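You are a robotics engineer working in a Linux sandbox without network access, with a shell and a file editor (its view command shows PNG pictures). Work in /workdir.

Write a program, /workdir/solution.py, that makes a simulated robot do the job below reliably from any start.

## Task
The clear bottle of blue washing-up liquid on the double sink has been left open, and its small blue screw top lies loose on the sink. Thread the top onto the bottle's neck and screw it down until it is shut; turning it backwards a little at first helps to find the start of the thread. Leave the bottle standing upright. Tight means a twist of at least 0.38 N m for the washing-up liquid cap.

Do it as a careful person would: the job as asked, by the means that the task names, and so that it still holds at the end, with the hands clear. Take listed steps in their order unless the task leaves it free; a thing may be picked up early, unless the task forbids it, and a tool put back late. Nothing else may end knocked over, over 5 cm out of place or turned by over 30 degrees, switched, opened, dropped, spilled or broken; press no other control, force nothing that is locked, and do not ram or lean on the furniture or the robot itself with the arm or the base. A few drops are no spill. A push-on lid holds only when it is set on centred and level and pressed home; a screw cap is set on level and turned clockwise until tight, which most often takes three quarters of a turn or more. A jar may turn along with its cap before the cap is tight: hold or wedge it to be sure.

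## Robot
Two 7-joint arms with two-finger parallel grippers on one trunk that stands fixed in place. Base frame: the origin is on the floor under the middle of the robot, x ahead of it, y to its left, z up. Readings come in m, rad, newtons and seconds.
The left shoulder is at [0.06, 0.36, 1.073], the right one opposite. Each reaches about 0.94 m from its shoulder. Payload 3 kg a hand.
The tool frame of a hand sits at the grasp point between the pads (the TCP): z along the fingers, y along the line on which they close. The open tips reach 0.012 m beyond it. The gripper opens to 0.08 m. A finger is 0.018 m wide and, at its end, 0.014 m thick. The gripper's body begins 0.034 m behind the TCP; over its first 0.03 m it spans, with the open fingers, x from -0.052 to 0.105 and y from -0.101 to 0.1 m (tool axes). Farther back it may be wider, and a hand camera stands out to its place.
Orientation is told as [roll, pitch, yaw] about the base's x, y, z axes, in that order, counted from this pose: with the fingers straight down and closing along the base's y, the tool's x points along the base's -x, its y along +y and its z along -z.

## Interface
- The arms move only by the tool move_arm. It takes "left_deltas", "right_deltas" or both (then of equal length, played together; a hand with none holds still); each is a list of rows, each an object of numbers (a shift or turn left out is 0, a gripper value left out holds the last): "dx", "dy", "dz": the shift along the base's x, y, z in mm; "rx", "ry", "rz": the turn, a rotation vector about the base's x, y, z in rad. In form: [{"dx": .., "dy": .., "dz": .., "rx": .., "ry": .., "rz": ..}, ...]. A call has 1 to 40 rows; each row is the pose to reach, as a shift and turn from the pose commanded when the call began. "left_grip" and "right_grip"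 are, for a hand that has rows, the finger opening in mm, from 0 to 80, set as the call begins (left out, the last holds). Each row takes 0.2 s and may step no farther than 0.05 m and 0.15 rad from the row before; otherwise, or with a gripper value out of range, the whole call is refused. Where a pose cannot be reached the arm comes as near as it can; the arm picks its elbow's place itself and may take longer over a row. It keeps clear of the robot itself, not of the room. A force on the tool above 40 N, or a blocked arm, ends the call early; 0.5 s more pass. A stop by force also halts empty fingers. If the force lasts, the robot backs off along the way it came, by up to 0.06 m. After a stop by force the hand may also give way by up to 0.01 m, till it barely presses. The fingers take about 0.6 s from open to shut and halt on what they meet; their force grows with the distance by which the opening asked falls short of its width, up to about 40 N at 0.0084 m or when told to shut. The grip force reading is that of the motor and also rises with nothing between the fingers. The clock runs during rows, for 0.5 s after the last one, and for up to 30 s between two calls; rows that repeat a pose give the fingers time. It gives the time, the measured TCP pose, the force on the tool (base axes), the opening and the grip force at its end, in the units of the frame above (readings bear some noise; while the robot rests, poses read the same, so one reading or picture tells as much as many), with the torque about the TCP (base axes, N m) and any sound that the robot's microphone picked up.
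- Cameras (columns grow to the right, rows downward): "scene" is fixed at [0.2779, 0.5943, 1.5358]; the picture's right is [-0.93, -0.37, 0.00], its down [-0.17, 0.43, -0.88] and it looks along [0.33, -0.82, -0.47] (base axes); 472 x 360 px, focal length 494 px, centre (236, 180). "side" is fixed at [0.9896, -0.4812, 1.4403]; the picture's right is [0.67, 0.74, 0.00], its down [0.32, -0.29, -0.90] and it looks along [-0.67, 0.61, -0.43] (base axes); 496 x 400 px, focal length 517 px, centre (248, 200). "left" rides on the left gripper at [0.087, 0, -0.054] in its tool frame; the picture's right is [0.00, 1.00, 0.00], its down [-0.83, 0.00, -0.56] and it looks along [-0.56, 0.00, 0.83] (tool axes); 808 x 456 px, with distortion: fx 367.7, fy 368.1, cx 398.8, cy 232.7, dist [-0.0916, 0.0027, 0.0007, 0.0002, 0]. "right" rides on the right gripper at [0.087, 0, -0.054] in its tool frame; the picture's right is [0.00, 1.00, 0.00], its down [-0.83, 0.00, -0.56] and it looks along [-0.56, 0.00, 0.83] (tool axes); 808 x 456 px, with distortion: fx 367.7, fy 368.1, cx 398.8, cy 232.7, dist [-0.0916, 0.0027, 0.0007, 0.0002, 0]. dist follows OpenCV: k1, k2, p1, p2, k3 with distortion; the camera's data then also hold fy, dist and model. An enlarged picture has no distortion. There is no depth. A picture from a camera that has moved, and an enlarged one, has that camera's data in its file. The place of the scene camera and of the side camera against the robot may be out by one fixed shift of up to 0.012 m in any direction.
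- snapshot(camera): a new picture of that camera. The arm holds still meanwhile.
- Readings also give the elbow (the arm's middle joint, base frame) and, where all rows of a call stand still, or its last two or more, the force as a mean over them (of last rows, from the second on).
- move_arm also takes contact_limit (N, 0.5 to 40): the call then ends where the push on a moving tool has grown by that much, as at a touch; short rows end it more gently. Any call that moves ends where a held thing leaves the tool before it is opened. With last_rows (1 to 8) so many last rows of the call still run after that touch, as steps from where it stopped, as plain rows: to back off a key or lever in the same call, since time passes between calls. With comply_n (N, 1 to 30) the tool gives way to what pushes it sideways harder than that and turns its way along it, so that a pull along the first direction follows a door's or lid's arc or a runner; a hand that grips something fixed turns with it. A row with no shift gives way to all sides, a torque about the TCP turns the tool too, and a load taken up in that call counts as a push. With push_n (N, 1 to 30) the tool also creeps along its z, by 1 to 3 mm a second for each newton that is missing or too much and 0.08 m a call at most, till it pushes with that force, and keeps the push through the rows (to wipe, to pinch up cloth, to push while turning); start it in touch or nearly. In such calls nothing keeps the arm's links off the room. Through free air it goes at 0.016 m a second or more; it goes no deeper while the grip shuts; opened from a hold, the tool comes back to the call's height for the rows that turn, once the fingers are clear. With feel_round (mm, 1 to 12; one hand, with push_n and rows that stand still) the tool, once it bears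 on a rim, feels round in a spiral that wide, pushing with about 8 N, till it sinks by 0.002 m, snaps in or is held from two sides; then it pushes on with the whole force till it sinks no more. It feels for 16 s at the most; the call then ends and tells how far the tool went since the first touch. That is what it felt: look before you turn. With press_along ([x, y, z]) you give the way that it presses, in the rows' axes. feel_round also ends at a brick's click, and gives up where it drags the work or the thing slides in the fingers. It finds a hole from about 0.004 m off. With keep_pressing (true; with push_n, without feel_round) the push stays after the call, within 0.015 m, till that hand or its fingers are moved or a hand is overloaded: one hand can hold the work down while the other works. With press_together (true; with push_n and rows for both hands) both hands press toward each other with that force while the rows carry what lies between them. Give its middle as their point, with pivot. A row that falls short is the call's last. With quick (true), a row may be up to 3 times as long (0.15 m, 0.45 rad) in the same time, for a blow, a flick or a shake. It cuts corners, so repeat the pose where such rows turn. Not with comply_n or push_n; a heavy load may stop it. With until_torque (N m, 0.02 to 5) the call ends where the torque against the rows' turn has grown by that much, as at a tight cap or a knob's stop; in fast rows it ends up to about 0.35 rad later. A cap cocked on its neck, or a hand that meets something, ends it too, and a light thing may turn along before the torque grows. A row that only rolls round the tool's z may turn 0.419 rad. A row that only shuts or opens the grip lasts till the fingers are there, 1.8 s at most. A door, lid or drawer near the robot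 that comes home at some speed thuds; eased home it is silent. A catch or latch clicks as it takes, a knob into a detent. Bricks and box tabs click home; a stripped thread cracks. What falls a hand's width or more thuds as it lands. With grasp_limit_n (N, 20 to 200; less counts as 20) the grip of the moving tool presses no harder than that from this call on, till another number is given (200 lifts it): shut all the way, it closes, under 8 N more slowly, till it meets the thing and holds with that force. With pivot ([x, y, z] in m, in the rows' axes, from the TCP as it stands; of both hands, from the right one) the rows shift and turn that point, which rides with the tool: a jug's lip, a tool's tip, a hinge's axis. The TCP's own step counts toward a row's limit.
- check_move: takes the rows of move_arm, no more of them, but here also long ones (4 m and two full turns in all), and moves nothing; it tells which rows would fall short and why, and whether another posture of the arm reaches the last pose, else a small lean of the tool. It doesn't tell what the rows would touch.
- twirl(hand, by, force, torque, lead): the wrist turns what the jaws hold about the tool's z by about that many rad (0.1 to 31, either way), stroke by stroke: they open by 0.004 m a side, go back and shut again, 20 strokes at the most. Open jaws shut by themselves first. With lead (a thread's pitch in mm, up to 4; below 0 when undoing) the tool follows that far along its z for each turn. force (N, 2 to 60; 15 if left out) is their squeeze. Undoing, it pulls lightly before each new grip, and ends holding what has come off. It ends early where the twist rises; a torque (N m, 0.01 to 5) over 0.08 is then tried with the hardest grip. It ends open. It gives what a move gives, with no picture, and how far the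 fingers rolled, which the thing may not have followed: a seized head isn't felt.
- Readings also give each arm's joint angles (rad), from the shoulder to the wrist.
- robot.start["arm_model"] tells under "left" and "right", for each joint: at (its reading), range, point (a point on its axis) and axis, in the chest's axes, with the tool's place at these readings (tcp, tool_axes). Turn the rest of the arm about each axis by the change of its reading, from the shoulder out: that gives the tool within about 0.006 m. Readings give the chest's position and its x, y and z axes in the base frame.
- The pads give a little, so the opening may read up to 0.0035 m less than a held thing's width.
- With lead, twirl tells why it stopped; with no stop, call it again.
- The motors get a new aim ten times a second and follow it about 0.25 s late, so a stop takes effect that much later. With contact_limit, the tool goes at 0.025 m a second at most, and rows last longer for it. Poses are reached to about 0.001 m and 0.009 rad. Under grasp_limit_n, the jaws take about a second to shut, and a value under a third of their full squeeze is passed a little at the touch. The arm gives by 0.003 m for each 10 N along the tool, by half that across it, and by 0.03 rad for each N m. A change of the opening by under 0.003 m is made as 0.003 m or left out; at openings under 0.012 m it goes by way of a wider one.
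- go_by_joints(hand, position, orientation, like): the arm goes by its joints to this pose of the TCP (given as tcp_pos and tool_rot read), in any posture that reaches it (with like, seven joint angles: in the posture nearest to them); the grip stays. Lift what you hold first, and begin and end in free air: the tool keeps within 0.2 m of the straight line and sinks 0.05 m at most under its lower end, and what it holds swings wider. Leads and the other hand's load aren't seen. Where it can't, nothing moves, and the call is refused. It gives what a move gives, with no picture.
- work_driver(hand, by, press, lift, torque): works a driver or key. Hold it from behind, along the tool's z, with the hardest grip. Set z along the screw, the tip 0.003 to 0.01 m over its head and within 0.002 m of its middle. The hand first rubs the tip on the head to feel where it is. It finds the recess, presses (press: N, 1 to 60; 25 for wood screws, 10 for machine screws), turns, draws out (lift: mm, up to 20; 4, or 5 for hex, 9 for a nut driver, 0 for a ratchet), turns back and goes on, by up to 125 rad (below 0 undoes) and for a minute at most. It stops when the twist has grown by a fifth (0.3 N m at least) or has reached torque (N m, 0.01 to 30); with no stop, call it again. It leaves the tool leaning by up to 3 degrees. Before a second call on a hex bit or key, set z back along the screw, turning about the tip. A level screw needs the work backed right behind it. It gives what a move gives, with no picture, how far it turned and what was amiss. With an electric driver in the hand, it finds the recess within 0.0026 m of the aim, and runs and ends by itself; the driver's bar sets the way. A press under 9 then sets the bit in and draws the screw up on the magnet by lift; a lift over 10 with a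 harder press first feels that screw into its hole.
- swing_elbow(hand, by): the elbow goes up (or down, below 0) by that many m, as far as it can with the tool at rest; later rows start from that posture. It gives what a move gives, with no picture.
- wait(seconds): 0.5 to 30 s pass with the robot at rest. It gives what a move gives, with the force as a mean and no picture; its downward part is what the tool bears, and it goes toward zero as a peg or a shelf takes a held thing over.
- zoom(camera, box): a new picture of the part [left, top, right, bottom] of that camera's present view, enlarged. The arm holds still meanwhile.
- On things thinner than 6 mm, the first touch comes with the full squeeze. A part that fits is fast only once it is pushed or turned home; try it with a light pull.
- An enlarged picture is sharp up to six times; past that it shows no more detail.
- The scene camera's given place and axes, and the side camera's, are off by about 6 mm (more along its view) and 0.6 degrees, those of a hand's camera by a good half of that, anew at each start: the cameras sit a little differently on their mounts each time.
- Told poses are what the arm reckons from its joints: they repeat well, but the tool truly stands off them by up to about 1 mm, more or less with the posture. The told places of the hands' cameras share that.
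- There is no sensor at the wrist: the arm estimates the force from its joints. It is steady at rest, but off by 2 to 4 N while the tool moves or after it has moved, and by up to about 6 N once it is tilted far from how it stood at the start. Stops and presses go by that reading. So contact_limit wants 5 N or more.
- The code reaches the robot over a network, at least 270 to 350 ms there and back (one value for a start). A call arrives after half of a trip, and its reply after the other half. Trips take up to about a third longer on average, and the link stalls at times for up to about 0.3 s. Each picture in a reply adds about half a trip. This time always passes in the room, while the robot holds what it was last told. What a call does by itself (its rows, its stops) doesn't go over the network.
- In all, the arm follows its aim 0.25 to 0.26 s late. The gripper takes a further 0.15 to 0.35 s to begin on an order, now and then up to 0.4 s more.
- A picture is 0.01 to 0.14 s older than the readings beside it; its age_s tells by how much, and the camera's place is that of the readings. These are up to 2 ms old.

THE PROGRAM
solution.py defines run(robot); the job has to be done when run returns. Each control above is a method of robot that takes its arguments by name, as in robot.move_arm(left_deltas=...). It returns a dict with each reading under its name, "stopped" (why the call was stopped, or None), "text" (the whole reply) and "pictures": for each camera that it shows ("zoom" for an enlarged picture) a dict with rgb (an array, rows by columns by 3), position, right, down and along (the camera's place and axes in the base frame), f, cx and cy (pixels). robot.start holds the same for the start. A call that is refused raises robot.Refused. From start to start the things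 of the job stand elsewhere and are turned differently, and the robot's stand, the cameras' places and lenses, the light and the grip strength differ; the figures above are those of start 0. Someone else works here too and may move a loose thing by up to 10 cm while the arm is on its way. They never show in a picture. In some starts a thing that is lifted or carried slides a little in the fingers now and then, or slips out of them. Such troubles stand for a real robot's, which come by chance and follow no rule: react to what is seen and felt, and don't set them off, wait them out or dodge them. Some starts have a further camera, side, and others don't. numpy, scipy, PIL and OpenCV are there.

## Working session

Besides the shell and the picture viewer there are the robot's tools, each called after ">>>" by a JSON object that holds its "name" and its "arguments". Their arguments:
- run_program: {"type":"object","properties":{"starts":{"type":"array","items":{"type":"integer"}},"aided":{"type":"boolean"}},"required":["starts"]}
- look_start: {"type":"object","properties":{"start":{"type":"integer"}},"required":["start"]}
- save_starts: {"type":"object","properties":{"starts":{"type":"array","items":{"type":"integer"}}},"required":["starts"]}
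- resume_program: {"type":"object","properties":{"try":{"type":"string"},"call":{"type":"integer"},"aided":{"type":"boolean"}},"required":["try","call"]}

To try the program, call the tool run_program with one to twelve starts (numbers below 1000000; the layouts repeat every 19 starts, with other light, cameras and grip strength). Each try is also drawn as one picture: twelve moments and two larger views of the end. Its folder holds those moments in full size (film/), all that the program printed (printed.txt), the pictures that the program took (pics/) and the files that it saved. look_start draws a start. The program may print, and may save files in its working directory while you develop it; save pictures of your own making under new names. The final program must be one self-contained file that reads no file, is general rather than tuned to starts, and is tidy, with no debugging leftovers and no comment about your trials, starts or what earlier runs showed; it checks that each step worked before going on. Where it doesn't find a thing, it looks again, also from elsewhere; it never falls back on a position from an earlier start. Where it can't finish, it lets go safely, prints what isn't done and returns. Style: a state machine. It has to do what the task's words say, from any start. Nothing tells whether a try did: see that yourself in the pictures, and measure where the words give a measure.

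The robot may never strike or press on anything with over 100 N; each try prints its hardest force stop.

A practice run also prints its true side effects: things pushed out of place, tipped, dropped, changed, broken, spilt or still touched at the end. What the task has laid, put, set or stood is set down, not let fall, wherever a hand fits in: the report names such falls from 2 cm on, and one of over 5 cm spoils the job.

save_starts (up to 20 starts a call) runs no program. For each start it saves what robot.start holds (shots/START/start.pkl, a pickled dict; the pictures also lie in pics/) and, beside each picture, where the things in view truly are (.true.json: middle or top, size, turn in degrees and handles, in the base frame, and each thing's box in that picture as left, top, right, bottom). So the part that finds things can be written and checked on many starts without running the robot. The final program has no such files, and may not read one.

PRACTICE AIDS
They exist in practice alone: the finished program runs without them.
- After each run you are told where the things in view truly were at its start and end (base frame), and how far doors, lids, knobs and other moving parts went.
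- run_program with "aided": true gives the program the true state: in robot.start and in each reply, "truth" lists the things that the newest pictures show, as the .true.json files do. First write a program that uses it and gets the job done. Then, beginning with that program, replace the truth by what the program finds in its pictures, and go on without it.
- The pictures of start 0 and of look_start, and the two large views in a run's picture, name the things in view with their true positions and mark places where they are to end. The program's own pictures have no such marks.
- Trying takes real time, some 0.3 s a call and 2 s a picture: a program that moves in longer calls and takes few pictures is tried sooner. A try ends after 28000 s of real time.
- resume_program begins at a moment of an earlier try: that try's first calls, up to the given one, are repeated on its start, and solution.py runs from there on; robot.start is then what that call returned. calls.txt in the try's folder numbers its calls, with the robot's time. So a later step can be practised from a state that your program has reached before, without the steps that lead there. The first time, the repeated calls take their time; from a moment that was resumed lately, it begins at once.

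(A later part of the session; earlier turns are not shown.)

```bash
cd /workdir; ls; ls runs; cat build.sh; wc -l src/*; cat src/a_head.py src/b_vision.py
```

```text
__pycache__
build.sh
dev
pics
runs
shots
solution.py
src
start0
002_start15
003_start15
004_start15
005_start15
006_start15
007_start15
#!/bin/bash
cd /workdir/src
if [ "$1" = final ]; then cat a_head.py b_vision.py c_plan.py d_arms.py e_job.py | grep -v '# DEV' > ../solution.py
else cat a_head.py b_vision.py c_plan.py d_arms.py e_job.py z_dev.py $2 > ../solution.py; fi
python3 -m py_compile ../solution.py
   83 src/a_head.py
  320 src/b_vision.py
  138 src/c_plan.py
   84 src/d_arms.py
  384 src/e_job.py
   39 src/z_dev.py
 1048 total
"""Screw the blue top onto the bottle of washing-up liquid.

One hand holds the bottle from the side and carries it just above the sink top
to where the other hand can work from above.  That hand picks the cap, sets it
on the neck, finds the thread and turns it tight.  The bottle is then stood
back where it was.  Everything is found with the two hand cameras.
"""
import cv2
import numpy as np
from scipy.optimize import least_squares
from scipy.spatial.transform import Rotation

# The sink (m).  Its own frame starts where the middle lines of the front rim
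# and of the divider between the basins meet.
SINK_Z = 0.875
BASINS = ((0.035, 0.445, 0.031, 0.545), (0.032, 0.430, -0.547, -0.031))
BASIN_CORNER = 0.08
DIVIDER_LENGTH = 0.42
RIM_HALF_LENGTH = 0.36

# The bottle and its cap (m); heights count from the bottle's foot.
BOTTLE_R = 0.032
BOTTLE_H = 0.225
COLLAR_R, COLLAR_TOP, COLLAR_H = 0.0152, 0.206, 0.0022
BAND_R, BAND_Z = 0.0265, 0.171
LIQUID_R, LIQUID_Z = 0.024, 0.022
CAP_R, CAP_H = 0.015, 0.020
CAP_RESTING, CAP_SEATED = 0.212, 0.209    # the cap's lower edge: on the thread's start, and shut
PITCH = 0.004
TIGHT = 0.38                              # N m

# The arms (m).
SHOULDER = np.array([0.06, 0.36, 1.073])
TCP_TO_WRIST, WRIST_OFFSET, WRIST_REACH = 0.207, 0.088, 0.698

UP = np.array([0.0, 0.0, 1.0])
FINGERS_DOWN = np.diag([-1.0, 1.0, -1.0])
SIDE = {"left": 1.0, "right": -1.0}
OTHER = {"left": "right", "right": "left"}


# ----------------------------------------------------------------- geometry

def turn(vector):
    return Rotation.from_rotvec(vector).as_matrix()


def unit(vector):
    return vector / np.linalg.norm(vector, axis=-1, keepdims=True)


def heading(angle):
    return np.stack([np.cos(angle), np.sin(angle)], axis=-1)


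def at_height(xy, z):
    xy = np.asarray(xy, float)[..., :2]
    return np.concatenate([xy, np.broadcast_to(z, xy.shape[:-1])[..., None]], axis=-1)


def gap(a, b):
    """Distance between two places as seen from above."""
    return np.linalg.norm(np.asarray(a)[..., :2] - np.asarray(b)[..., :2], axis=-1)


def gap_to_line(points, a, b):
    """Distance of points from the stretch a-b as seen from above."""
    points, a, b = (np.asarray(p)[..., :2] for p in (points, a, b))
    share = np.clip((points - a) @ (b - a) / max((b - a) @ (b - a), 1e-12), 0, 1)
    return gap(points, a + share[..., None] * (b - a))


def from_above(yaw):
    """Tool axes with the fingers pointing down."""
    return turn(yaw * UP) @ FINGERS_DOWN


def from_side(angle):
    """Tool axes with the fingers level along a heading and the camera on top."""
    along = at_height(heading(angle), 0.0)
    return np.column_stack([UP, np.cross(along, UP), along])


# ------------------------------------------------------------------- vision

CELL = 0.002
GRID_X = np.arange(0.30, 1.15, CELL)
GRID_Y = np.arange(-0.75, 0.75, CELL)
GRID = np.stack(np.meshgrid(GRID_X, GRID_Y, indexing="ij"), axis=-1)


class View:
    """One picture with its camera model and a map of how blue each pixel is."""

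    def __init__(self, picture, offset):
        self.told_position = np.array(picture["position"], float)
        self.told_axes = np.array([picture[k] for k in ("right", "down", "along")], float)
        self.offset = np.array(offset)
        self.position = self.told_position + self.told_axes.T @ offset[:3]
        self.axes = turn(offset[3:]).T @ self.told_axes
        self.focal = np.array([picture["f"], picture.get("fy", picture["f"])])
        self.middle = np.array([picture["cx"], picture["cy"]]) - 0.5
        self.dist = picture.get("dist", np.zeros(5))
        rgb = cv2.GaussianBlur(np.asarray(picture["rgb"], np.float32), (0, 0), 0.8)
        self.grey = np.log(rgb.mean(axis=2) + 10)
        sparse = rgb[::4, ::4] + 5
        rgb /= np.clip(np.median(sparse / sparse[..., 1:2], axis=(0, 1)), 0.75, 1.3)
        self.blue = np.maximum((rgb[..., 2] - rgb[..., :2].max(axis=2)) / (rgb[..., 2] + 12), 0)

    def project(self, points):
        """Pixels of points in the base frame; far outside for what is out of sight."""
        local = (points - self.position) @ self.axes.T
        depth = np.maximum(local[..., 2], 1e-6)
        x, y = local[..., 0] / depth, local[..., 1] / depth
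        r2 = np.minimum(x * x + y * y, 3.0)
        k1, k2, p1, p2, k3 = self.dist
        gain = 1 + r2 * (k1 + r2 * (k2 + r2 * k3))
        bent = np.stack([x * gain + 2 * p1 * x * y + p2 * (r2 + 2 * x * x),
                         y * gain + 2 * p2 * x * y + p1 * (r2 + 2 * y * y)], axis=-1)
        return np.where((r2 < 3.0)[..., None], self.middle + self.focal * bent, -1e3)

    def sample(self, image, pixels, outside=0.0):
        pixels = pixels.astype(np.float32)
        return cv2.remap(image, pixels[..., 0], pixels[..., 1], cv2.INTER_LINEAR,
                         borderValue=outside)

    def plan(self, image, z, outside=0.0):
        """The picture laid flat on the level plane at height z."""
        return self.sample(image, self.project(at_height(GRID, z)), outside)


def mean_round(plan, inner, outer):
    """Mean of a plan over an annulus about each cell."""
    reach = int(outer / CELL) + 2
    radius = CELL * np.hypot(*np.mgrid[-reach:reach + 1, -reach:reach + 1])
    kernel = np.clip(np.minimum(radius - inner, outer - radius) / CELL + 0.5, 0, 1)
    return cv2.filter2D(plan, -1, kernel / kernel.sum())


def hoop_score(view, radius, z):
    """How much each cell looks like the middle of a thin blue level hoop."""
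    plan = view.plan(view.blue, z)
    on = mean_round(plan, radius - 0.002, radius + 0.002)
    inside = mean_round(plan, radius - 0.011, radius - 0.006)
    outside = mean_round(plan, radius + 0.005, radius + 0.009)
    return on - 0.5 * (inside + outside)


def spread(score, reach):
    size = 2 * int(reach / CELL) + 1
    return cv2.dilate(score, cv2.getStructuringElement(cv2.MORPH_ELLIPSE, (size, size)))


def basin_outline():
    """Points along both basins' edges with their normals, in the sink's frame."""
    points, normals = [], []
    for x0, x1, y0, y1 in BASINS:
        x0, x1, y0, y1 = np.array([x0, x1, y0, y1]) + BASIN_CORNER * np.array([1, -1, 1, -1])
        corners = np.array([(x1, y1), (x0, y1), (x0, y0), (x1, y0)])
        for k, corner in enumerate(corners):
            arc = heading(np.linspace(k, k + 1, 30) * np.pi / 2)
            side = np.linspace(corner, corners[(k + 1) % 4], 80)
            normals += [arc, np.tile(arc[-1], (len(side), 1))]
            points += [corner + BASIN_CORNER * arc, side + BASIN_CORNER * arc[-1]]
    return np.concatenate(points), np.concatenate(normals)


def find_sink(views):
    """Origin and yaw of the sink's frame from the basins' edges, or None."""
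    edges = np.zeros(GRID.shape, np.float32)
    for view in views:
        plan = cv2.GaussianBlur(view.plan(view.grey, SINK_Z, np.nan), (0, 0), 0.8)
        slope = np.nan_to_num(np.gradient(plan))
        slope = slope[0] + 1j * slope[1]
        doubled = slope ** 2 / (np.abs(slope) * (np.abs(slope) + 0.03) + 1e-9)
        edges += np.stack([doubled.real, doubled.imag], axis=-1)
    edges = cv2.GaussianBlur(edges, (0, 0), 1.5) / len(views)
    pad = 100
    edges = cv2.copyMakeBorder(edges, pad, pad, pad, pad, cv2.BORDER_CONSTANT)
    points, normals = basin_outline()
    best = (0.0, None)
    for yaw in np.linspace(-0.2, 0.2, 41):
        spin = turn(yaw * UP)[:2, :2]
        cells = np.round(points @ spin.T / CELL).astype(int)
        low = cells.min(axis=0)
        angle = 2 * (np.arctan2(normals[:, 1], normals[:, 0]) + yaw)
        template = np.zeros((*(cells.max(axis=0) - low + 1), 2), np.float32)
        template[tuple((cells - low).T)] = heading(angle) / len(points)
        match = cv2.matchTemplate(edges, template, cv2.TM_CCORR)
        cell = np.array(np.unravel_index(match.argmax(), match.shape))
        if match.max() > best[0]:
            best = (match.max(), (GRID[0, 0] + CELL * (cell - pad - low), yaw))
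    find_sink.score = best[0]  # DEV
    return best[1] if best[0] > 0.1 else None


class Outline:
    """The outline of a blue cylinder in a view, fitted to the edges found there."""

    def __init__(self, view, radius, height, with_foot=True):
        self.view, self.radius, self.height, self.with_foot = view, radius, height, with_foot

    def rim_points(self, top, axes):
        """Points on the outline and a step along it, both in the cylinder's frame."""
        eye = (self.view.position - top) @ axes
        toward = np.arctan2(eye[1], eye[0])
        half = np.arccos(min(self.radius / np.hypot(eye[0], eye[1]), 1.0))
        arcs = [(np.linspace(half, 2 * np.pi - half, 40), 0.0)]
        if self.with_foot:
            arcs.append((np.linspace(-half, half, 34), -self.height))
        points, steps = [], []
        for angles, z in arcs:
            points.append(at_height(self.radius * heading(toward + angles), z))
            steps.append(at_height(heading(toward + angles + np.pi / 2), 0.0))
        depths = np.arange(0.002, self.height - 0.003, 0.002)
        for sign in (1, -1):
            edge = self.radius * heading(toward + sign * half)
            points.append(at_height(np.tile(edge, (len(depths), 1)), -depths))
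            steps.append(np.tile(sign * UP, (len(depths), 1)))
        return np.concatenate(points), 1e-4 * np.concatenate(steps)

    def edges(self, pixels, normals, reach):
        """How far along each normal the blue ends, and where it clearly does."""
        step = reach / 12
        offsets = step * np.arange(-16, 17)
        lines = self.view.sample(self.view.blue,
                                 pixels[:, None] + offsets[:, None] * normals[:, None], np.nan)
        fall = np.nan_to_num(lines[:, :-8] - lines[:, 8:])
        weight = np.maximum(fall - 0.7 * fall.max(axis=1, keepdims=True), 0)
        weight *= np.abs(np.arange(25) - fall.argmax(axis=1)[:, None]) <= 6
        found = weight @ offsets[4:-4] / (weight.sum(axis=1) + 1e-9)
        return found, fall.max(axis=1) > 0.14

    def fit(self, pose_of, start, spreads, reaches=(0.005, 0.003, 0.002)):
        """Fit the values that pose_of turns into (top's middle, axes).

        Returns them with the share of the outline that lies on an edge.
        """
        start = np.array(start, float)
        values, share = start, 0.0

        def pixels_of(guess, points):
            top, axes = pose_of(guess)
            return self.view.project(top + points @ axes.T)

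        for reach in reaches:
            top, axes = pose_of(values)
            scale = self.view.focal[0] / np.linalg.norm(top - self.view.position)
            points, steps = self.rim_points(top, axes)
            pixels = pixels_of(values, points)
            along = pixels_of(values, points + steps) - pixels + 1e-9
            normals = unit(np.column_stack([-along[:, 1], along[:, 0]]))
            found, clear = self.edges(pixels, normals, max(reach * scale, 4.0))
            if clear.sum() < 12:
                return values, 0.0
            target = (pixels + found[:, None] * normals)[clear]
            noise = max(0.0002 * scale, 0.35)

            def misfit(guess):
                miss = ((pixels_of(guess, points[clear]) - target) * normals[clear]).sum(axis=1)
                return np.concatenate([miss / noise, (guess - start) / spreads])

            result = least_squares(misfit, values, loss="soft_l1", x_scale=spreads)
            values = result.x
            share = (np.abs(result.fun[:clear.sum()]) < 2.5).sum() / len(points)
        return values, share

    def fit_upright(self, top):
        return self.fit(lambda p: (p, np.eye(3)), top, np.full(3, 0.01))


def bottle_body_score(view):
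    """How much each cell looks like a place of the bottle's label band and liquid."""
    liquid = mean_round(view.plan(view.blue, SINK_Z + LIQUID_Z), -1.0, LIQUID_R)
    band = hoop_score(view, BAND_R, SINK_Z + BAND_Z)
    return spread(band, 0.008) + 0.3 * spread(np.minimum(liquid, 0.5), 0.008)


def find_bottle(view):
    """Middle of the top of the blue collar under the standing bottle's neck, or None."""
    z = SINK_Z + COLLAR_TOP
    collar = hoop_score(view, COLLAR_R - 0.002, z - COLLAR_H / 2)
    body = bottle_body_score(view)
    score = np.where((collar > 0.08) & (body > 0.08), collar + body, 0.0)
    outline = Outline(view, COLLAR_R, COLLAR_H)
    for _ in range(3):
        cell = np.unravel_index(score.argmax(), score.shape)
        if score[cell] < 0.25:
            break
        top, share = outline.fit_upright(at_height(GRID[cell], z))
        find_bottle.info = (collar[cell], body[cell], share, top[2] - z)  # DEV
        if share > 0.6 and abs(top[2] - z) < 0.008 + 0.09 * abs(view.position[2] - z):
            return top
        score[gap(GRID, GRID[cell]) < 0.02] = 0.0
    return None


def behind_bottle(view, points, bottle):
    """Whether the bottle stands in the line of sight to each point."""
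    heights = SINK_Z + np.linspace(-0.02, COLLAR_TOP, 16)
    share = (heights - points[:, None, 2]) / (view.position[2] - points[:, None, 2])
    sight = points[:, None] + share[..., None] * (view.position - points[:, None])
    return ((gap(sight, bottle) < BOTTLE_R + 0.004) & (share < 1)).any(axis=1)


def find_cap(view, bottle, z=SINK_Z + CAP_H):
    """Middle of the top of the cap that stands with its top at height z, or None."""
    disc = mean_round(view.plan(view.blue, z), -1.0, CAP_R - 0.003)
    places, score = at_height(GRID[disc > 0.3], z), disc[disc > 0.3]
    if bottle is not None:
        free = ~behind_bottle(view, places, bottle)
        places, score = places[free], score[free]
    if not len(places):
        return None
    # Steel mirrors the cap on the side toward the camera, so only the far side counts.
    away = np.arctan2(*(places - view.position)[:, 1::-1].T)
    around = heading(away[:, None] + np.linspace(-1.7, 1.7, 13)) * (CAP_R + 0.005)
    around = view.project(places[:, None] + at_height(around, 0.0))
    score = score - view.sample(view.blue, around, 0.5).mean(axis=1)
    outline = Outline(view, CAP_R, CAP_H, with_foot=False)
    for _ in range(3):
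        best = score.argmax()
        if score[best] < 0.2:
            break
        top, share = outline.fit_upright(places[best])
        find_cap.info = (score[best], share, top[2] - z)  # DEV
        if share > 0.55 and abs(top[2] - z) < 0.008 + 0.09 * (view.position[2] - z):
            return top
        score = np.where(gap(places, places[best]) < 0.02, 0.0, score)
    return None


def find_held_cap(view, tcp, axes, guess):
    """The held cap's (x, y, z of its top, lean about y) in the tool's frame, or None."""
    def pose_of(values):
        return tcp + axes @ values[:3], axes @ turn([0.0, values[3], 0.0]) @ FINGERS_DOWN

    outline = Outline(view, CAP_R, CAP_H)
    spreads = np.array([0.01, 0.005, 0.01, 0.2])
    fits = [outline.fit(pose_of, guess + [0, 0, sunk, lean], spreads, (0.006, 0.004, 0.002, 0.0015))
            for sunk, lean in ((0, 0), (0.006, 0), (0.003, 0.3), (0.003, -0.3))]
    values, share = max(fits, key=lambda fit: fit[1])
    find_held_cap.info = share  # DEV
    return values if share > 0.55 else None


class Tracker:
    """Kalman filter for the collar's and the cap's places and the cameras' mounting errors."""

    SLOTS = {"left": slice(0, 6), "right": slice(6, 12),
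             "bottle": slice(12, 15), "cap": slice(15, 18)}

    def __init__(self):
        mount = [0.003] * 3 + [0.006] * 3
        self.state = np.zeros(18)
        self.cov = np.diag(np.array(mount * 2 + [1.0] * 6) ** 2)
        self.known = set()

    def __getitem__(self, name):
        return self.state[self.SLOTS[name]].copy()

    def doubt(self, thing):
        slot = self.SLOTS[thing]
        return np.sqrt(np.trace(self.cov[slot, slot][:2, :2]))

    def expect(self, thing, place, spread_xy, spread_z=0.001):
        """Drop what was known of a thing's place and begin anew from this one."""
        slot = self.SLOTS[thing]
        self.cov[slot, :] = self.cov[:, slot] = 0.0
        self.cov[slot, slot] = np.diag(np.array([spread_xy, spread_xy, spread_z]) ** 2)
        self.state[slot] = place
        self.known.add(thing)

    def update(self, thing, hand, view, point, z):
        """Take in a sighting of a thing that belongs at height z; True if it is a new place."""
        ray = point - view.position
        distance = np.linalg.norm(ray)
        along = np.outer(ray, ray) / distance ** 2
        across = 0.0007 + 0.002 * distance
        depth = 0.002 + 50 * distance ** 2 / view.focal[0]
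        noise = across ** 2 * (np.eye(3) - along) + depth ** 2 * along
        lever = np.cross(view.told_axes @ ray, np.eye(3))
        mount = -view.told_axes.T @ np.hstack([np.eye(3), lever])
        model = np.zeros((3, 18))
        model[:, self.SLOTS[hand]] = mount
        model[:, self.SLOTS[thing]] = np.eye(3)
        seen = point + mount @ view.offset

        def surprise():
            return seen - model @ self.state, model @ self.cov @ model.T + noise

        miss, cov = surprise()
        moved = thing not in self.known or miss @ np.linalg.solve(cov, miss) > 25
        self.nis = miss @ np.linalg.solve(cov, miss)  # DEV
        if moved:
            self.expect(thing, at_height(point, z), 0.1)
            miss, cov = surprise()
        gain = self.cov @ model.T @ np.linalg.inv(cov)
        self.state += gain @ miss
        self.cov -= gain @ cov @ gain.T
        return moved
```

```bash
cd /workdir; cat src/c_plan.py src/d_arms.py
```

```text
# ----------------------------------------------------------------- planning

HOLD_Z = SINK_Z + 0.118       # where the bottle is held
HOLD_SHORT = 0.003            # the TCP stays this far short of the bottle's axis
PICK_Z = SINK_Z + 0.0145      # the fingertips just clear the sink
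OVER_Z = SINK_Z + BOTTLE_H + 0.045


class Sink:
    """Where the sink's flat top runs: a T of the front rim and the divider."""

    def __init__(self, origin, yaw):
        self.origin, self.yaw = origin, yaw
        self.axes = turn(yaw * UP)[:2, :2]
        rim = np.arange(-RIM_HALF_LENGTH, RIM_HALF_LENGTH, 0.01)
        divider = np.arange(0.01, DIVIDER_LENGTH, 0.01)
        self.places = [self.place(0, y) for y in rim] + [self.place(x, 0) for x in divider]

    def place(self, x, y):
        return self.origin + self.axes @ (x, y)

    def local(self, place):
        return (place[:2] - self.origin) @ self.axes

    def route(self, start, goal):
        """Corners of the way between two places that stays over the flat top."""
        ends = np.array([self.local(start), self.local(goal)])
        straight = (ends[:, 0] < 0.035).all() or (abs(ends[:, 1]) < 0.04).all()
        return [start[:2]] + ([] if straight else [self.place(0.01, 0)]) + [goal[:2]]


def route_length(route):
    return sum(gap(a, b) for a, b in zip(route, route[1:]))


def shoulder(hand):
    return SHOULDER * (1, SIDE[hand], 1)


def wrist(hand, tcp, axes):
    """About where the wrist's middle lies for this pose of the tool."""
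    root = tcp - TCP_TO_WRIST * axes[:, 2]
    inward = shoulder(hand) - root
    return root + WRIST_OFFSET * unit(inward - (inward @ axes[:, 2]) * axes[:, 2])


def reaches(hand, tcp, axes):
    return np.linalg.norm(wrist(hand, tcp, axes) - shoulder(hand)) < WRIST_REACH


def within_reach(hand, tcp, axes):
    """The position, drawn toward the shoulder as far as the arm's reach asks."""
    tcp = np.array(tcp)
    for _ in range(100):
        if reaches(hand, tcp, axes):
            break
        tcp[:2] += 0.005 * unit((shoulder(hand) - tcp)[:2])
    return tcp


def hold_pose(hand, sink, bottle, back=0.0, up=0.0):
    """Pose that holds the bottle from the side, as square to the divider as reach allows."""
    for slant in np.radians([90, 80, 70, 60, 50, 40, 30]):
        axes = from_side(sink.yaw - SIDE[hand] * slant)
        tcp = at_height(bottle, HOLD_Z) - HOLD_SHORT * axes[:, 2]
        if reaches(hand, tcp, axes) and abs(sink.local(wrist(hand, tcp, axes))[1]) < 0.42:
            return tcp - back * axes[:, 2] + up * UP, axes
    return None


def room_for_pick(hand, tcp, axes, things, radius):
    """Least gap between upright things and an arm that comes down to this pose."""
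    least = np.inf
    for place in (tcp, within_reach(hand, at_height(tcp, OVER_Z), axes)):
        forward = unit(axes[:2, 0])
        local = (things[:, :2] - place[:2]) @ np.array([forward, (-forward[1], forward[0])]).T
        for low, high in (((-0.052, -0.104), (0.04, 0.104)), ((0.0, -0.03), (0.11, 0.03))):
            least = min(least, gap(local, np.clip(local, low, high)).min())
        middle = wrist(hand, place, axes)
        least = min(least, gap_to_line(things, middle, shoulder(hand)).min() - 0.11)
    return least - radius


def plan_pick(hand, cap, bottle):
    """The best pose for picking the cap beside the bottle, with its cost, or None."""
    options = []
    outward = np.arctan2(*(cap - shoulder(hand))[1::-1])
    upright = [(yaw, 0.0) for yaw in np.arange(-1.2, 1.21, 0.15)]
    for yaw, lean in upright + [(outward, 0.15), (outward, 0.3)]:
        axes = from_above(yaw) @ turn([0.0, -lean, 0.0])
        tcp = at_height(cap, PICK_Z + 0.007 * lean)
        if not reaches(hand, tcp + 0.05 * UP, axes):
            continue
        room = room_for_pick(hand, tcp, axes, bottle[None], BOTTLE_R)
        if room > 0.009:
            cost = 0.01 * abs(yaw) + (1 + lean) * (lean > 0) - min(room, 0.04)
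            options.append((cost, tcp, axes))
    return min(options, key=lambda option: option[0], default=None)


def plan_parking(holder, sink, cap, bottle):
    """The nearest place for the bottle that frees the cap, with its cost, or None."""
    keep_off = min(BOTTLE_R + CAP_R + 0.012, gap(cap, bottle) - 0.002)
    options = []
    for place in sink.places:
        route = sink.route(bottle, place)
        if min(gap_to_line(cap, a, b) for a, b in zip(route, route[1:])) < keep_off:
            continue
        if any(hold_pose(holder, sink, corner) is None for corner in route):
            continue
        pick = plan_pick(OTHER[holder], cap, place)
        if pick and room_for_pick(OTHER[holder], *pick[1:], place[None], BOTTLE_R) > 0.03:
            options.append((pick[0] + 0.1 + route_length(route), place))
    return min(options, key=lambda option: option[0], default=None)


def plan_work_place(holder, sink, bottle):
    """The nearest place on the flat top where one hand holds and the other screws."""
    square = from_side(sink.yaw - SIDE[holder] * np.pi / 2)
    options = []
    for place in sink.places:
        hold = hold_pose(holder, sink, place)
        if (hold and np.allclose(hold[1], square) and
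                reaches(OTHER[holder], at_height(place, OVER_Z + 0.05), FINGERS_DOWN)):
            options.append((route_length(sink.route(bottle, place)), place))
    return min(options, key=lambda option: option[0], default=(0, None))[1]


def choose_holder(sink, cap, bottle):
    """The hand that holds the bottle in the easiest plan, or None if there is no plan."""
    options = []
    for holder in SIDE:
        if hold_pose(holder, sink, bottle) and plan_work_place(holder, sink, bottle) is not None:
            plans = plan_pick(OTHER[holder], cap, bottle), plan_parking(holder, sink, cap, bottle)
            options += [(plan[0] - 0.02 * SIDE[holder], holder) for plan in plans if plan]
    return min(options, default=(0, None))[1]


# ------------------------------------------------------------------- motion

class Setback(Exception):
    """A step did not work; the job backs off, looks again and goes on from there."""


def row(shift=(0, 0, 0), spin=(0, 0, 0)):
    values = [1000 * v for v in shift] + list(spin)
    return {key: float(v) for key, v in zip(("dx", "dy", "dz", "rx", "ry", "rz"), values)}


class Arms:
    """The robot's calls, with the newest readings kept."""

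    def __init__(self, robot):
        self.robot = robot
        self.now = robot.start

    def pose(self, hand):
        tilt = Rotation.from_euler("xyz", self.now[hand + "_tool_rot"]).as_matrix()
        return np.array(self.now[hand + "_tcp_pos"]), tilt @ FINGERS_DOWN

    def width(self, hand):
        return self.now[hand + "_width"]

    def play(self, hand, rows, grip=None, **options):
        """Play rows for one hand; returns why they were cut short, or None."""
        options[hand + "_deltas"] = rows
        if grip is not None:
            options[hand + "_grip"] = 1000 * grip
        self.now = self.robot.move_arm(**options)
        return self.now["stopped"]

    def grip(self, hand, opening):
        self.play(hand, [row()], opening)

    def settle(self):
        self.now = self.robot.wait(seconds=0.5)

    def move(self, hand, tcp, axes=None, step=0.04, **options):
        """Go straight to a pose, easing in and out; returns why it stopped short, or None."""
        start, start_axes = self.pose(hand)
        spin = np.zeros(3)
        if axes is not None:
            spin = Rotation.from_matrix(axes @ start_axes.T).as_rotvec()
        steps = max(np.linalg.norm(tcp - start) / step, np.linalg.norm(spin) / 0.14)
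        count = int(np.ceil(1.5 * steps + 1e-6))
        if count > 40:
            halfway = (start + tcp) / 2, turn(spin / 2) @ start_axes
            return (self.move(hand, *halfway, step, **options) or
                    self.move(hand, tcp, axes, step, **options))
        shares = np.arange(1, count + 1) / count
        shares = shares ** 2 * (3 - 2 * shares)
        return self.play(hand, [row(s * (tcp - start), s * spin) for s in shares], **options)

    def go(self, hand, tcp, axes=None, **options):
        """Move through free air and make sure of having arrived."""
        for _ in range(2):
            stopped = self.move(hand, tcp, axes, **options)
            if stopped:
                raise Setback(f"the {hand} arm {stopped}")
            if np.linalg.norm(self.pose(hand)[0] - tcp) < 0.004:
                return
        if np.linalg.norm(self.pose(hand)[0] - tcp) > 0.012:
            raise Setback(f"the {hand} arm fell short of its aim")

    def touch(self, hand, shift, limit=6):
        """Move slowly by a shift; True if something was met on the way."""
        count = int(np.linalg.norm(shift) / 0.002) + 1
        rows = [row(shift * (k + 1) / count) for k in range(min(count, 40))]
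        return bool(self.play(hand, rows, contact_limit=limit))

    def screw(self, hand, angle, step, axis_at=None, lead=0.0, **options):
        """Turn clockwise about an upright axis; returns the angle gone and whether it stopped."""
        before = self.pose(hand)
        angles = np.linspace(0, angle, int(abs(angle) / step) + 2)[1:]
        if axis_at is not None:
            options["pivot"] = [float(v) for v in axis_at - before[0]]
        rows = [row(-UP * lead * a / (2 * np.pi), -UP * a) for a in angles]
        stopped = self.play(hand, rows, **options)
        gone = Rotation.from_matrix(self.pose(hand)[1] @ before[1].T).as_rotvec()
        return -gone[2], bool(stopped)
```

```bash
cd /workdir; cat src/e_job.py src/z_dev.py
```

```text
# ---------------------------------------------------------------------- job

class Job:
    """The state machine.  Each state does one step, checks it and returns the next state."""

    MAX_SETBACKS = 10
    LIFT = 0.005                  # the open bottle is carried this far above the sink
    CAP_OPENING = 0.05
    TWIST_AIM = 1.5 * TIGHT

    def __init__(self, robot):
        self.robot = robot
        self.arms = Arms(robot)
        self.tracker = Tracker()
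        self.sink = None
        self.holder, self.capper = "left", "right"
        self.home = None          # where the bottle stood before the robot moved it
        self.holding = False      # the holder has the bottle
        self.in_hand = None       # the cap's place in the capper's frame, while it carries it
        self.threaded = False
        self.tight = False
        self.turned = 0.0

    def run(self):
        state, setbacks = self.first_look, 0
        while state:
            print("state:", state.__name__)
            try:
                state = state()
            except (Setback, self.robot.Refused) as trouble:
                print("setback:", trouble)
                setbacks += 1
                if state == self.give_up:
                    return
                state = self.back_off if setbacks <= self.MAX_SETBACKS else self.give_up

    # -- looking

    def view(self, hand, box=None):
        if box:
            picture = self.robot.zoom(camera=hand, box=box)["pictures"]["zoom"]
        else:
            picture = self.robot.snapshot(camera=hand)["pictures"][hand]
        return View(picture, self.tracker[hand])

    def sight(self, hand, view, things):
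        """Find things in a view; returns for each one seen whether its place is new."""
        seen = {}
        if "bottle" in things:
            collar = find_bottle(view)
            if collar is not None:
                seen["bottle"] = self.tracker.update("bottle", hand, view, collar,
                                                     SINK_Z + COLLAR_TOP)
        if "cap" in things:
            bottle = self.tracker["bottle"] if "bottle" in self.tracker.known else None
            cap = find_cap(view, bottle)
            if cap is not None:
                seen["cap"] = self.tracker.update("cap", hand, view, cap, SINK_Z + CAP_H)
        return seen

    def look(self, hand, *things):
        return self.sight(hand, self.view(hand), things)

    def rest(self, hand):
        tcp = shoulder(hand) + (0.42, 0.0, 0.19)
        self.arms.go(hand, tcp, from_above(-0.65 * SIDE[hand]))

    def look_from_above(self, hand, place, yaw, things, z=OVER_Z + 0.03):
        axes = from_above(yaw)
        tcp = at_height(place[:2] - 0.06 * heading(yaw), z)
        self.arms.go(hand, within_reach(hand, tcp, axes), axes)
        return self.look(hand, *things)

    def search(self, hands, things):
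        """Look from the resting poses, then from further places, till all things are seen."""
        missing = set(things)
        for hand in hands:
            self.rest(hand)
        for hand in hands:
            missing -= set(self.look(hand, *things))
        for hand in hands:
            side = SIDE[hand]
            for x, y, yaw in ((0.15, 0.1, -0.9), (0.1, 0.0, 0.0), (0.0, 0.15, -1.2), (0.15, 0.25, 0.0)):
                if missing:
                    place = self.sink.place(x, side * y)
                    missing -= set(self.look_from_above(hand, place, side * yaw, things, OVER_Z + 0.1))
            self.rest(hand)
        if missing:
            raise Setback("not found: " + ", ".join(sorted(missing)))

    def look_at_held_cap(self):
        """Measure how the cap sits in the fingers."""
        view = self.view(self.capper, box=[230, 156, 570, 456])
        found = None
        if abs(self.arms.width(self.capper) - 2 * CAP_R) < 0.005:
            found = find_held_cap(view, *self.arms.pose(self.capper), self.in_hand)
        if found is None:
            raise Setback("the cap is not in the fingers as it should be")
        self.in_hand = found
        return view

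    # -- handling

    def cap_pose(self, place, edge_z, yaw):
        """The capper's pose that holds the cap level with its lower edge at this height."""
        axes = from_above(yaw) @ turn([0.0, -self.in_hand[3], 0.0])
        return at_height(place, edge_z + CAP_H) - axes @ self.in_hand[:3], axes

    def cap_top(self):
        tcp, axes = self.arms.pose(self.capper)
        return tcp + axes @ self.in_hand[:3]

    def stroke_start(self):
        """The yaw that leaves the capper's wrist a long clockwise stroke."""
        return 1.1 - 0.5 * SIDE[self.capper]

    def grips_bottle(self):
        return abs(self.arms.width(self.holder) - 2 * BOTTLE_R) < 0.006

    def held_bottle_place(self):
        tcp, axes = self.arms.pose(self.holder)
        return (tcp + HOLD_SHORT * axes[:, 2])[:2]

    def take_bottle(self):
        hand = self.holder
        for back, up in ((0.17, 0.14), (0.078, 0.04)):
            for _ in range(3):
                pose = hold_pose(hand, self.sink, self.tracker["bottle"], back, up)
                if pose is None:
                    raise Setback("the bottle is out of reach")
                self.arms.go(hand, *pose, grip=0.08)
                moved = self.look(hand, "bottle").get("bottle")
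                if moved is False:
                    break
                if moved is None or back < 0.1:
                    raise Setback("the bottle is not where it was")
            else:
                raise Setback("the bottle does not stay put")
        if self.home is None:
            self.home = self.tracker["bottle"][:2]
        self.arms.go(hand, *hold_pose(hand, self.sink, self.tracker["bottle"], 0.055, 0.005))
        self.arms.go(hand, *hold_pose(hand, self.sink, self.tracker["bottle"]), step=0.02)
        self.arms.grip(hand, 0.0)
        if not self.grips_bottle():
            raise Setback("the fingers missed the bottle")
        self.holding = True

    def carry_bottle(self, goal):
        """Carry the bottle low over the flat top and set it down; the hand keeps hold."""
        hand = self.holder
        here = self.held_bottle_place()
        if gap(here, goal) > 0.012:
            self.arms.go(hand, at_height(self.arms.pose(hand)[0], HOLD_Z + self.LIFT), step=0.004)
            for corner in self.sink.route(here, goal)[1:]:
                self.arms.go(hand, *hold_pose(hand, self.sink, corner, up=self.LIFT), step=0.018)
                if not self.grips_bottle():
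                    raise Setback("the bottle slipped out of the fingers")
            if not self.arms.touch(hand, -UP * (self.LIFT + 0.005)):
                raise Setback("the bottle found no footing")
            # A short let-go stands the bottle plumb and renews the grip.
            self.arms.grip(hand, 0.072)
            self.arms.go(hand, at_height(self.arms.pose(hand)[0], HOLD_Z))
            self.arms.grip(hand, 0.0)
            if not self.grips_bottle():
                raise Setback("the fingers missed the bottle")
        self.tracker.expect("bottle", at_height(self.held_bottle_place(), SINK_Z + COLLAR_TOP), 0.004)

    def leave_bottle(self):
        hand = self.holder
        self.arms.grip(hand, 0.08)
        self.holding = False
        tcp, axes = self.arms.pose(hand)
        self.arms.go(hand, tcp - 0.07 * axes[:, 2], step=0.025)
        self.arms.go(hand, at_height(tcp - 0.17 * axes[:, 2], HOLD_Z + 0.14))

    def raise_capper(self):
        tcp, axes = self.arms.pose(self.capper)
        if tcp[2] < OVER_Z - 0.005:
            self.arms.go(self.capper, tcp + min(0.04, OVER_Z - tcp[2]) * UP, step=0.02)
            self.arms.go(self.capper, within_reach(self.capper, at_height(tcp, OVER_Z), axes))

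    def twist(self):
        """The twist about the upright between the two hands, as both wrists read it."""
        return (self.arms.now[self.capper + "_ft_torque"][2] -
                self.arms.now[self.holder + "_ft_torque"][2]) / 2

    def regrip_cap(self):
        """Go back to the stroke's start with open fingers and take the threaded cap anew."""
        hand = self.capper
        self.arms.grip(hand, self.CAP_OPENING)
        self.in_hand = None
        neck, axes = self.tracker["bottle"], from_above(self.stroke_start())
        self.arms.go(hand, at_height(neck, SINK_Z + CAP_SEATED + 0.016), axes)
        self.arms.grip(hand, 0.0)
        if abs(self.arms.width(hand) - 2 * CAP_R) > 0.004:
            raise Setback("the fingers missed the cap on the neck")

    # -- states

    def first_look(self):
        """Find the sink, and what else the first pictures show."""
        views = {hand: View(self.robot.start["pictures"][hand], self.tracker[hand]) for hand in SIDE}
        for thing in ("bottle", "cap"):
            for hand, view in views.items():
                if "bottle" in self.tracker.known or thing == "bottle":
                    self.sight(hand, view, [thing])
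        return self.locate_sink

    def locate_sink(self):
        views = [View(self.robot.start["pictures"][hand], self.tracker[hand]) for hand in SIDE]
        for hand in SIDE:
            self.rest(hand)
        found = find_sink(views + [self.view(hand) for hand in SIDE])
        if found is None:
            raise Setback("the sink is not in sight")
        self.sink = Sink(*found)
        return self.survey

    def survey(self):
        """Find the cap and the bottle, share out the work, and look again from close by."""
        self.search(list(SIDE), ("bottle", "cap"))
        holder = choose_holder(self.sink, self.tracker["cap"], self.tracker["bottle"])
        if holder is None:
            raise Setback("the bottle or the cap is out of reach")
        self.holder, self.capper = holder, OTHER[holder]
        middle = (self.tracker["cap"] + self.tracker["bottle"]) / 2
        for yaw in (-1.0, 0.9):
            seen = self.look_from_above(self.capper, middle, SIDE[self.capper] * yaw, ("bottle", "cap"))
            if any(seen.values()):
                raise Setback("something has been moved")
        cap, bottle = self.tracker["cap"], self.tracker["bottle"]
        pick = plan_pick(self.capper, cap, bottle)
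        parking = plan_parking(self.holder, self.sink, cap, bottle)
        if pick and (parking is None or pick[0] < parking[0]):
            return self.pick_cap
        return self.make_room

    def make_room(self):
        """Move the bottle far enough for the other hand to come down on the cap."""
        self.rest(self.capper)
        self.take_bottle()
        if self.look(self.capper, "cap").get("cap"):
            raise Setback("the cap has been moved")
        parking = plan_parking(self.holder, self.sink, self.tracker["cap"], self.tracker["bottle"])
        if parking is None:
            raise Setback("there is no place that frees the cap")
        self.carry_bottle(parking[1])
        pick = plan_pick(self.capper, self.tracker["cap"], self.tracker["bottle"])
        tcp, axes = self.arms.pose(self.holder)
        body = np.array([tcp + axes @ (0, y, z) for y in (-0.1, -0.05, 0, 0.05, 0.1)
                         for z in (-0.034, -0.12, -0.2)])
        if pick is None or room_for_pick(self.capper, *pick[1:], body, 0.0) < 0.04:
            self.leave_bottle()
            self.rest(self.holder)
        return self.pick_cap

    def pick_cap(self):
        hand = self.capper
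        for z in (OVER_Z, PICK_Z + 0.12, PICK_Z + 0.045):
            pick = plan_pick(hand, self.tracker["cap"], self.tracker["bottle"])
            if pick is None:
                raise Setback("the bottle stands too near the cap")
            _, tcp, axes = pick
            self.arms.go(hand, within_reach(hand, at_height(tcp, z), axes), axes, grip=self.CAP_OPENING)
            seen = self.look(hand, "bottle", "cap") if z == OVER_Z else self.look(hand, "cap")
            if any(seen.values()) or ("cap" not in seen and z < OVER_Z):
                raise Setback("something has been moved")
        tcp = at_height(self.tracker["cap"], tcp[2])
        self.arms.go(hand, tcp + 0.008 * UP, axes, step=0.02)
        self.arms.touch(hand, tcp - self.arms.pose(hand)[0], limit=8)
        self.arms.grip(hand, 0.0)
        if abs(self.arms.width(hand) - 2 * CAP_R) > 0.004:
            raise Setback("the fingers missed the cap")
        tcp, axes = self.arms.pose(hand)
        top = (at_height(self.tracker["cap"], SINK_Z + CAP_H) - tcp) @ axes
        self.in_hand = np.array([top[0], 0.0, top[2], np.arcsin(axes[2, 0])])
        self.raise_capper()
        self.look_at_held_cap()
        return self.bring_bottle

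    def bring_bottle(self):
        """Hold the bottle where the other hand can work on it from above."""
        place = plan_work_place(self.holder, self.sink, self.tracker["bottle"])
        if place is None:
            raise Setback("there is no place that both hands reach")
        beside = self.sink.place(0.0, self.sink.local(place)[1] + 0.2 * SIDE[self.capper])
        self.arms.go(self.capper, at_height(beside, OVER_Z), from_above(self.stroke_start()))
        if not self.holding:
            self.take_bottle()
        self.carry_bottle(plan_work_place(self.holder, self.sink, self.tracker["bottle"]))
        return self.set_cap

    def set_cap(self):
        """Line the cap up with the neck and lower it till it rests on the thread."""
        hand, yaw = self.capper, self.stroke_start()
        rim = SINK_Z + BOTTLE_H
        for clearance in (0.035, 0.022):
            self.arms.go(hand, *self.cap_pose(self.tracker["bottle"], rim + clearance, yaw))
            if "bottle" not in self.sight(hand, self.look_at_held_cap(), ["bottle"]):
                raise Setback("the neck is not in sight")
        self.arms.go(hand, *self.cap_pose(self.tracker["bottle"], rim + 0.005, yaw), step=0.01)
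        aim, _ = self.cap_pose(self.tracker["bottle"], SINK_Z + CAP_RESTING - 0.006, yaw)
        self.arms.touch(hand, aim - self.arms.pose(hand)[0])
        if self.cap_top()[2] - CAP_H > SINK_Z + CAP_RESTING + 0.005:
            self.arms.play(hand, [row(), row()], push_n=6, feel_round=5)
        if abs(self.cap_top()[2] - CAP_H - SINK_Z - CAP_RESTING) > 0.005:
            raise Setback("the cap did not sink onto the neck")
        return self.start_thread

    def start_thread(self):
        """Turn back a little, then forward under a light push, and try the cap with a pull."""
        hand = self.capper
        self.arms.screw(hand, -0.25, 0.04, self.cap_top(), push_n=5, until_torque=0.15)
        self.turned, _ = self.arms.screw(hand, 2.2, 0.12, self.cap_top(), push_n=5, until_torque=0.3)
        if not self.arms.touch(hand, 0.007 * UP):
            raise Setback("the thread has not caught")
        self.threaded = True
        self.tracker.expect("bottle", at_height(self.cap_top(), SINK_Z + COLLAR_TOP), 0.002)
        return self.run_down

    def run_down(self):
        """Turn stroke by stroke till the cap meets its seat."""
        for _ in range(6):
            self.regrip_cap()
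            angle, stopped = self.arms.screw(self.capper, 2.2, 0.1, lead=PITCH, until_torque=0.25)
            self.turned += angle
            if stopped:
                return self.tighten
        raise Setback("the cap turns without getting tight")

    def tighten(self):
        """Twist in small steps; the drop of the reading at letting go is the true twist."""
        hand = self.capper
        for _ in range(4):
            self.regrip_cap()
            slack = self.twist()
            for _ in range(25):
                short = self.TWIST_AIM - (self.twist() - slack)
                if short < 0.02:
                    break
                self.turned += self.arms.screw(hand, np.clip(0.6 * short, 0.04, 0.15), 0.05)[0]
            self.arms.settle()
            loaded = self.twist()
            self.arms.grip(hand, self.CAP_OPENING)
            self.arms.settle()
            twist = loaded - self.twist()
            print(f"twist {twist:.2f} N m after {self.turned / (2 * np.pi):.2f} turns")
            if twist > 1.25 * TIGHT:
                return self.check_cap
        raise Setback("the cap does not get tight")

    def check_cap(self):
        self.raise_capper()
        view = self.view(self.capper, box=[230, 156, 570, 456])
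        top = find_cap(view, None, SINK_Z + CAP_SEATED + CAP_H)
        print("cap at", top, self.tracker["bottle"])  # DEV
        self.tight = True
        self.rest(self.capper)
        return self.put_back

    def put_back(self):
        self.carry_bottle(self.home)
        self.leave_bottle()
        top = find_cap(self.view(self.holder), None, SINK_Z + CAP_SEATED + CAP_H)
        print("cap at", top, self.tracker["bottle"])  # DEV
        self.rest(self.holder)
        print("done: the cap is tight and the bottle stands upright")
        return None

    def back_off(self):
        if self.in_hand is not None or self.threaded:
            return None
        self.arms.grip(self.capper, 0.08)
        self.raise_capper()
        if self.holding or self.arms.pose(self.holder)[0][2] < HOLD_Z + 0.1:
            self.leave_bottle()
        return self.survey

    def give_up(self):
        return None


def run(robot):
    Job(robot).run()


# ---- development logging only
np.set_printoptions(precision=4, suppress=True, linewidth=220)
class _Spy:
    def __init__(s, r): s._r = r; s.start = r.start; s.Refused = r.Refused; s.n = 0; s.T = {}; s.note(r.start)
    def note(s, out):
        for t in out.get('truth', []) or []:
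            if 'washing' in t['name']:
                k = 'cap' if 'cap' in t['name'] else 'bottle'
                s.T[k] = t
    def __getattr__(s, name):
        def f(**k):
            out = getattr(s._r, name)(**k); s.n += 1; s.note(out)
            if name in ('snapshot', 'zoom'): print(f'  #{s.n} {name} {k["camera"]}'); return out
            h = 'left' if 'left_deltas' in k or k.get('hand') == 'left' else 'right'
            o = {a.replace(h + '_', ''): (round(b, 2) if isinstance(b, float) else b) for a, b in k.items() if 'deltas' not in a and a != 'pivot'}
            tr = ' '.join(f"{a[0]}{t['centre']}y{t['yaw']:.0f}t{t['tilt']}" for a, t in s.T.items())
            ex = [l for l in out['text'].split('\n') if not any(l.startswith(p) for p in ['left_', 'right_', 'chest', 'clock', 'right joints', 'left joints'])]
            print(f"  #{s.n} {out.get('clock')} {name[:4]} {h[0]} {o} {out[h+'_tcp_pos']} {out[h+'_tool_rot']} w{out[h+'_width']} Fz{out[h+'_ft_force'][2]} Tz{out['left_ft_torque'][2]},{out['right_ft_torque'][2]} | {tr}".replace(', ', ','), *[e[:150] for e in ex])
            return out
        return f
_upd = Tracker.update
def _update(self, thing, hand, view, point, z):
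    m = _upd(self, thing, hand, view, point, z)
    t = _SPY.T.get(thing); e = '' if t is None else np.round((self[thing][:2] - t['centre'][:2]) * 1e3, 1)
    print(f'     saw {thing} by {hand} {point} est {self[thing]} err {e} nis {self.nis:.1f} moved {m}', np.round((find_bottle if thing == 'bottle' else find_cap).info, 2), np.round(self[hand] * 1e3, 1))
    return m
Tracker.update = _update
_fh = find_held_cap
def _find_held(view, tcp, axes, guess):
    v = _fh(view, tcp, axes, guess); t = _SPY.T.get('cap')
    print('     held', v, 'share %.2f' % _find_held.info, 'true', None if t is None else (np.array(t['centre']) + 0.01 * UP - tcp) @ axes)
    return v
find_held_cap = _find_held
_run = run
def run(robot):
    global _SPY
    _SPY = _Spy(robot); _run(_SPY)
```

```bash
cd /workdir; ./build.sh; echo ok
```

```text
ok
```

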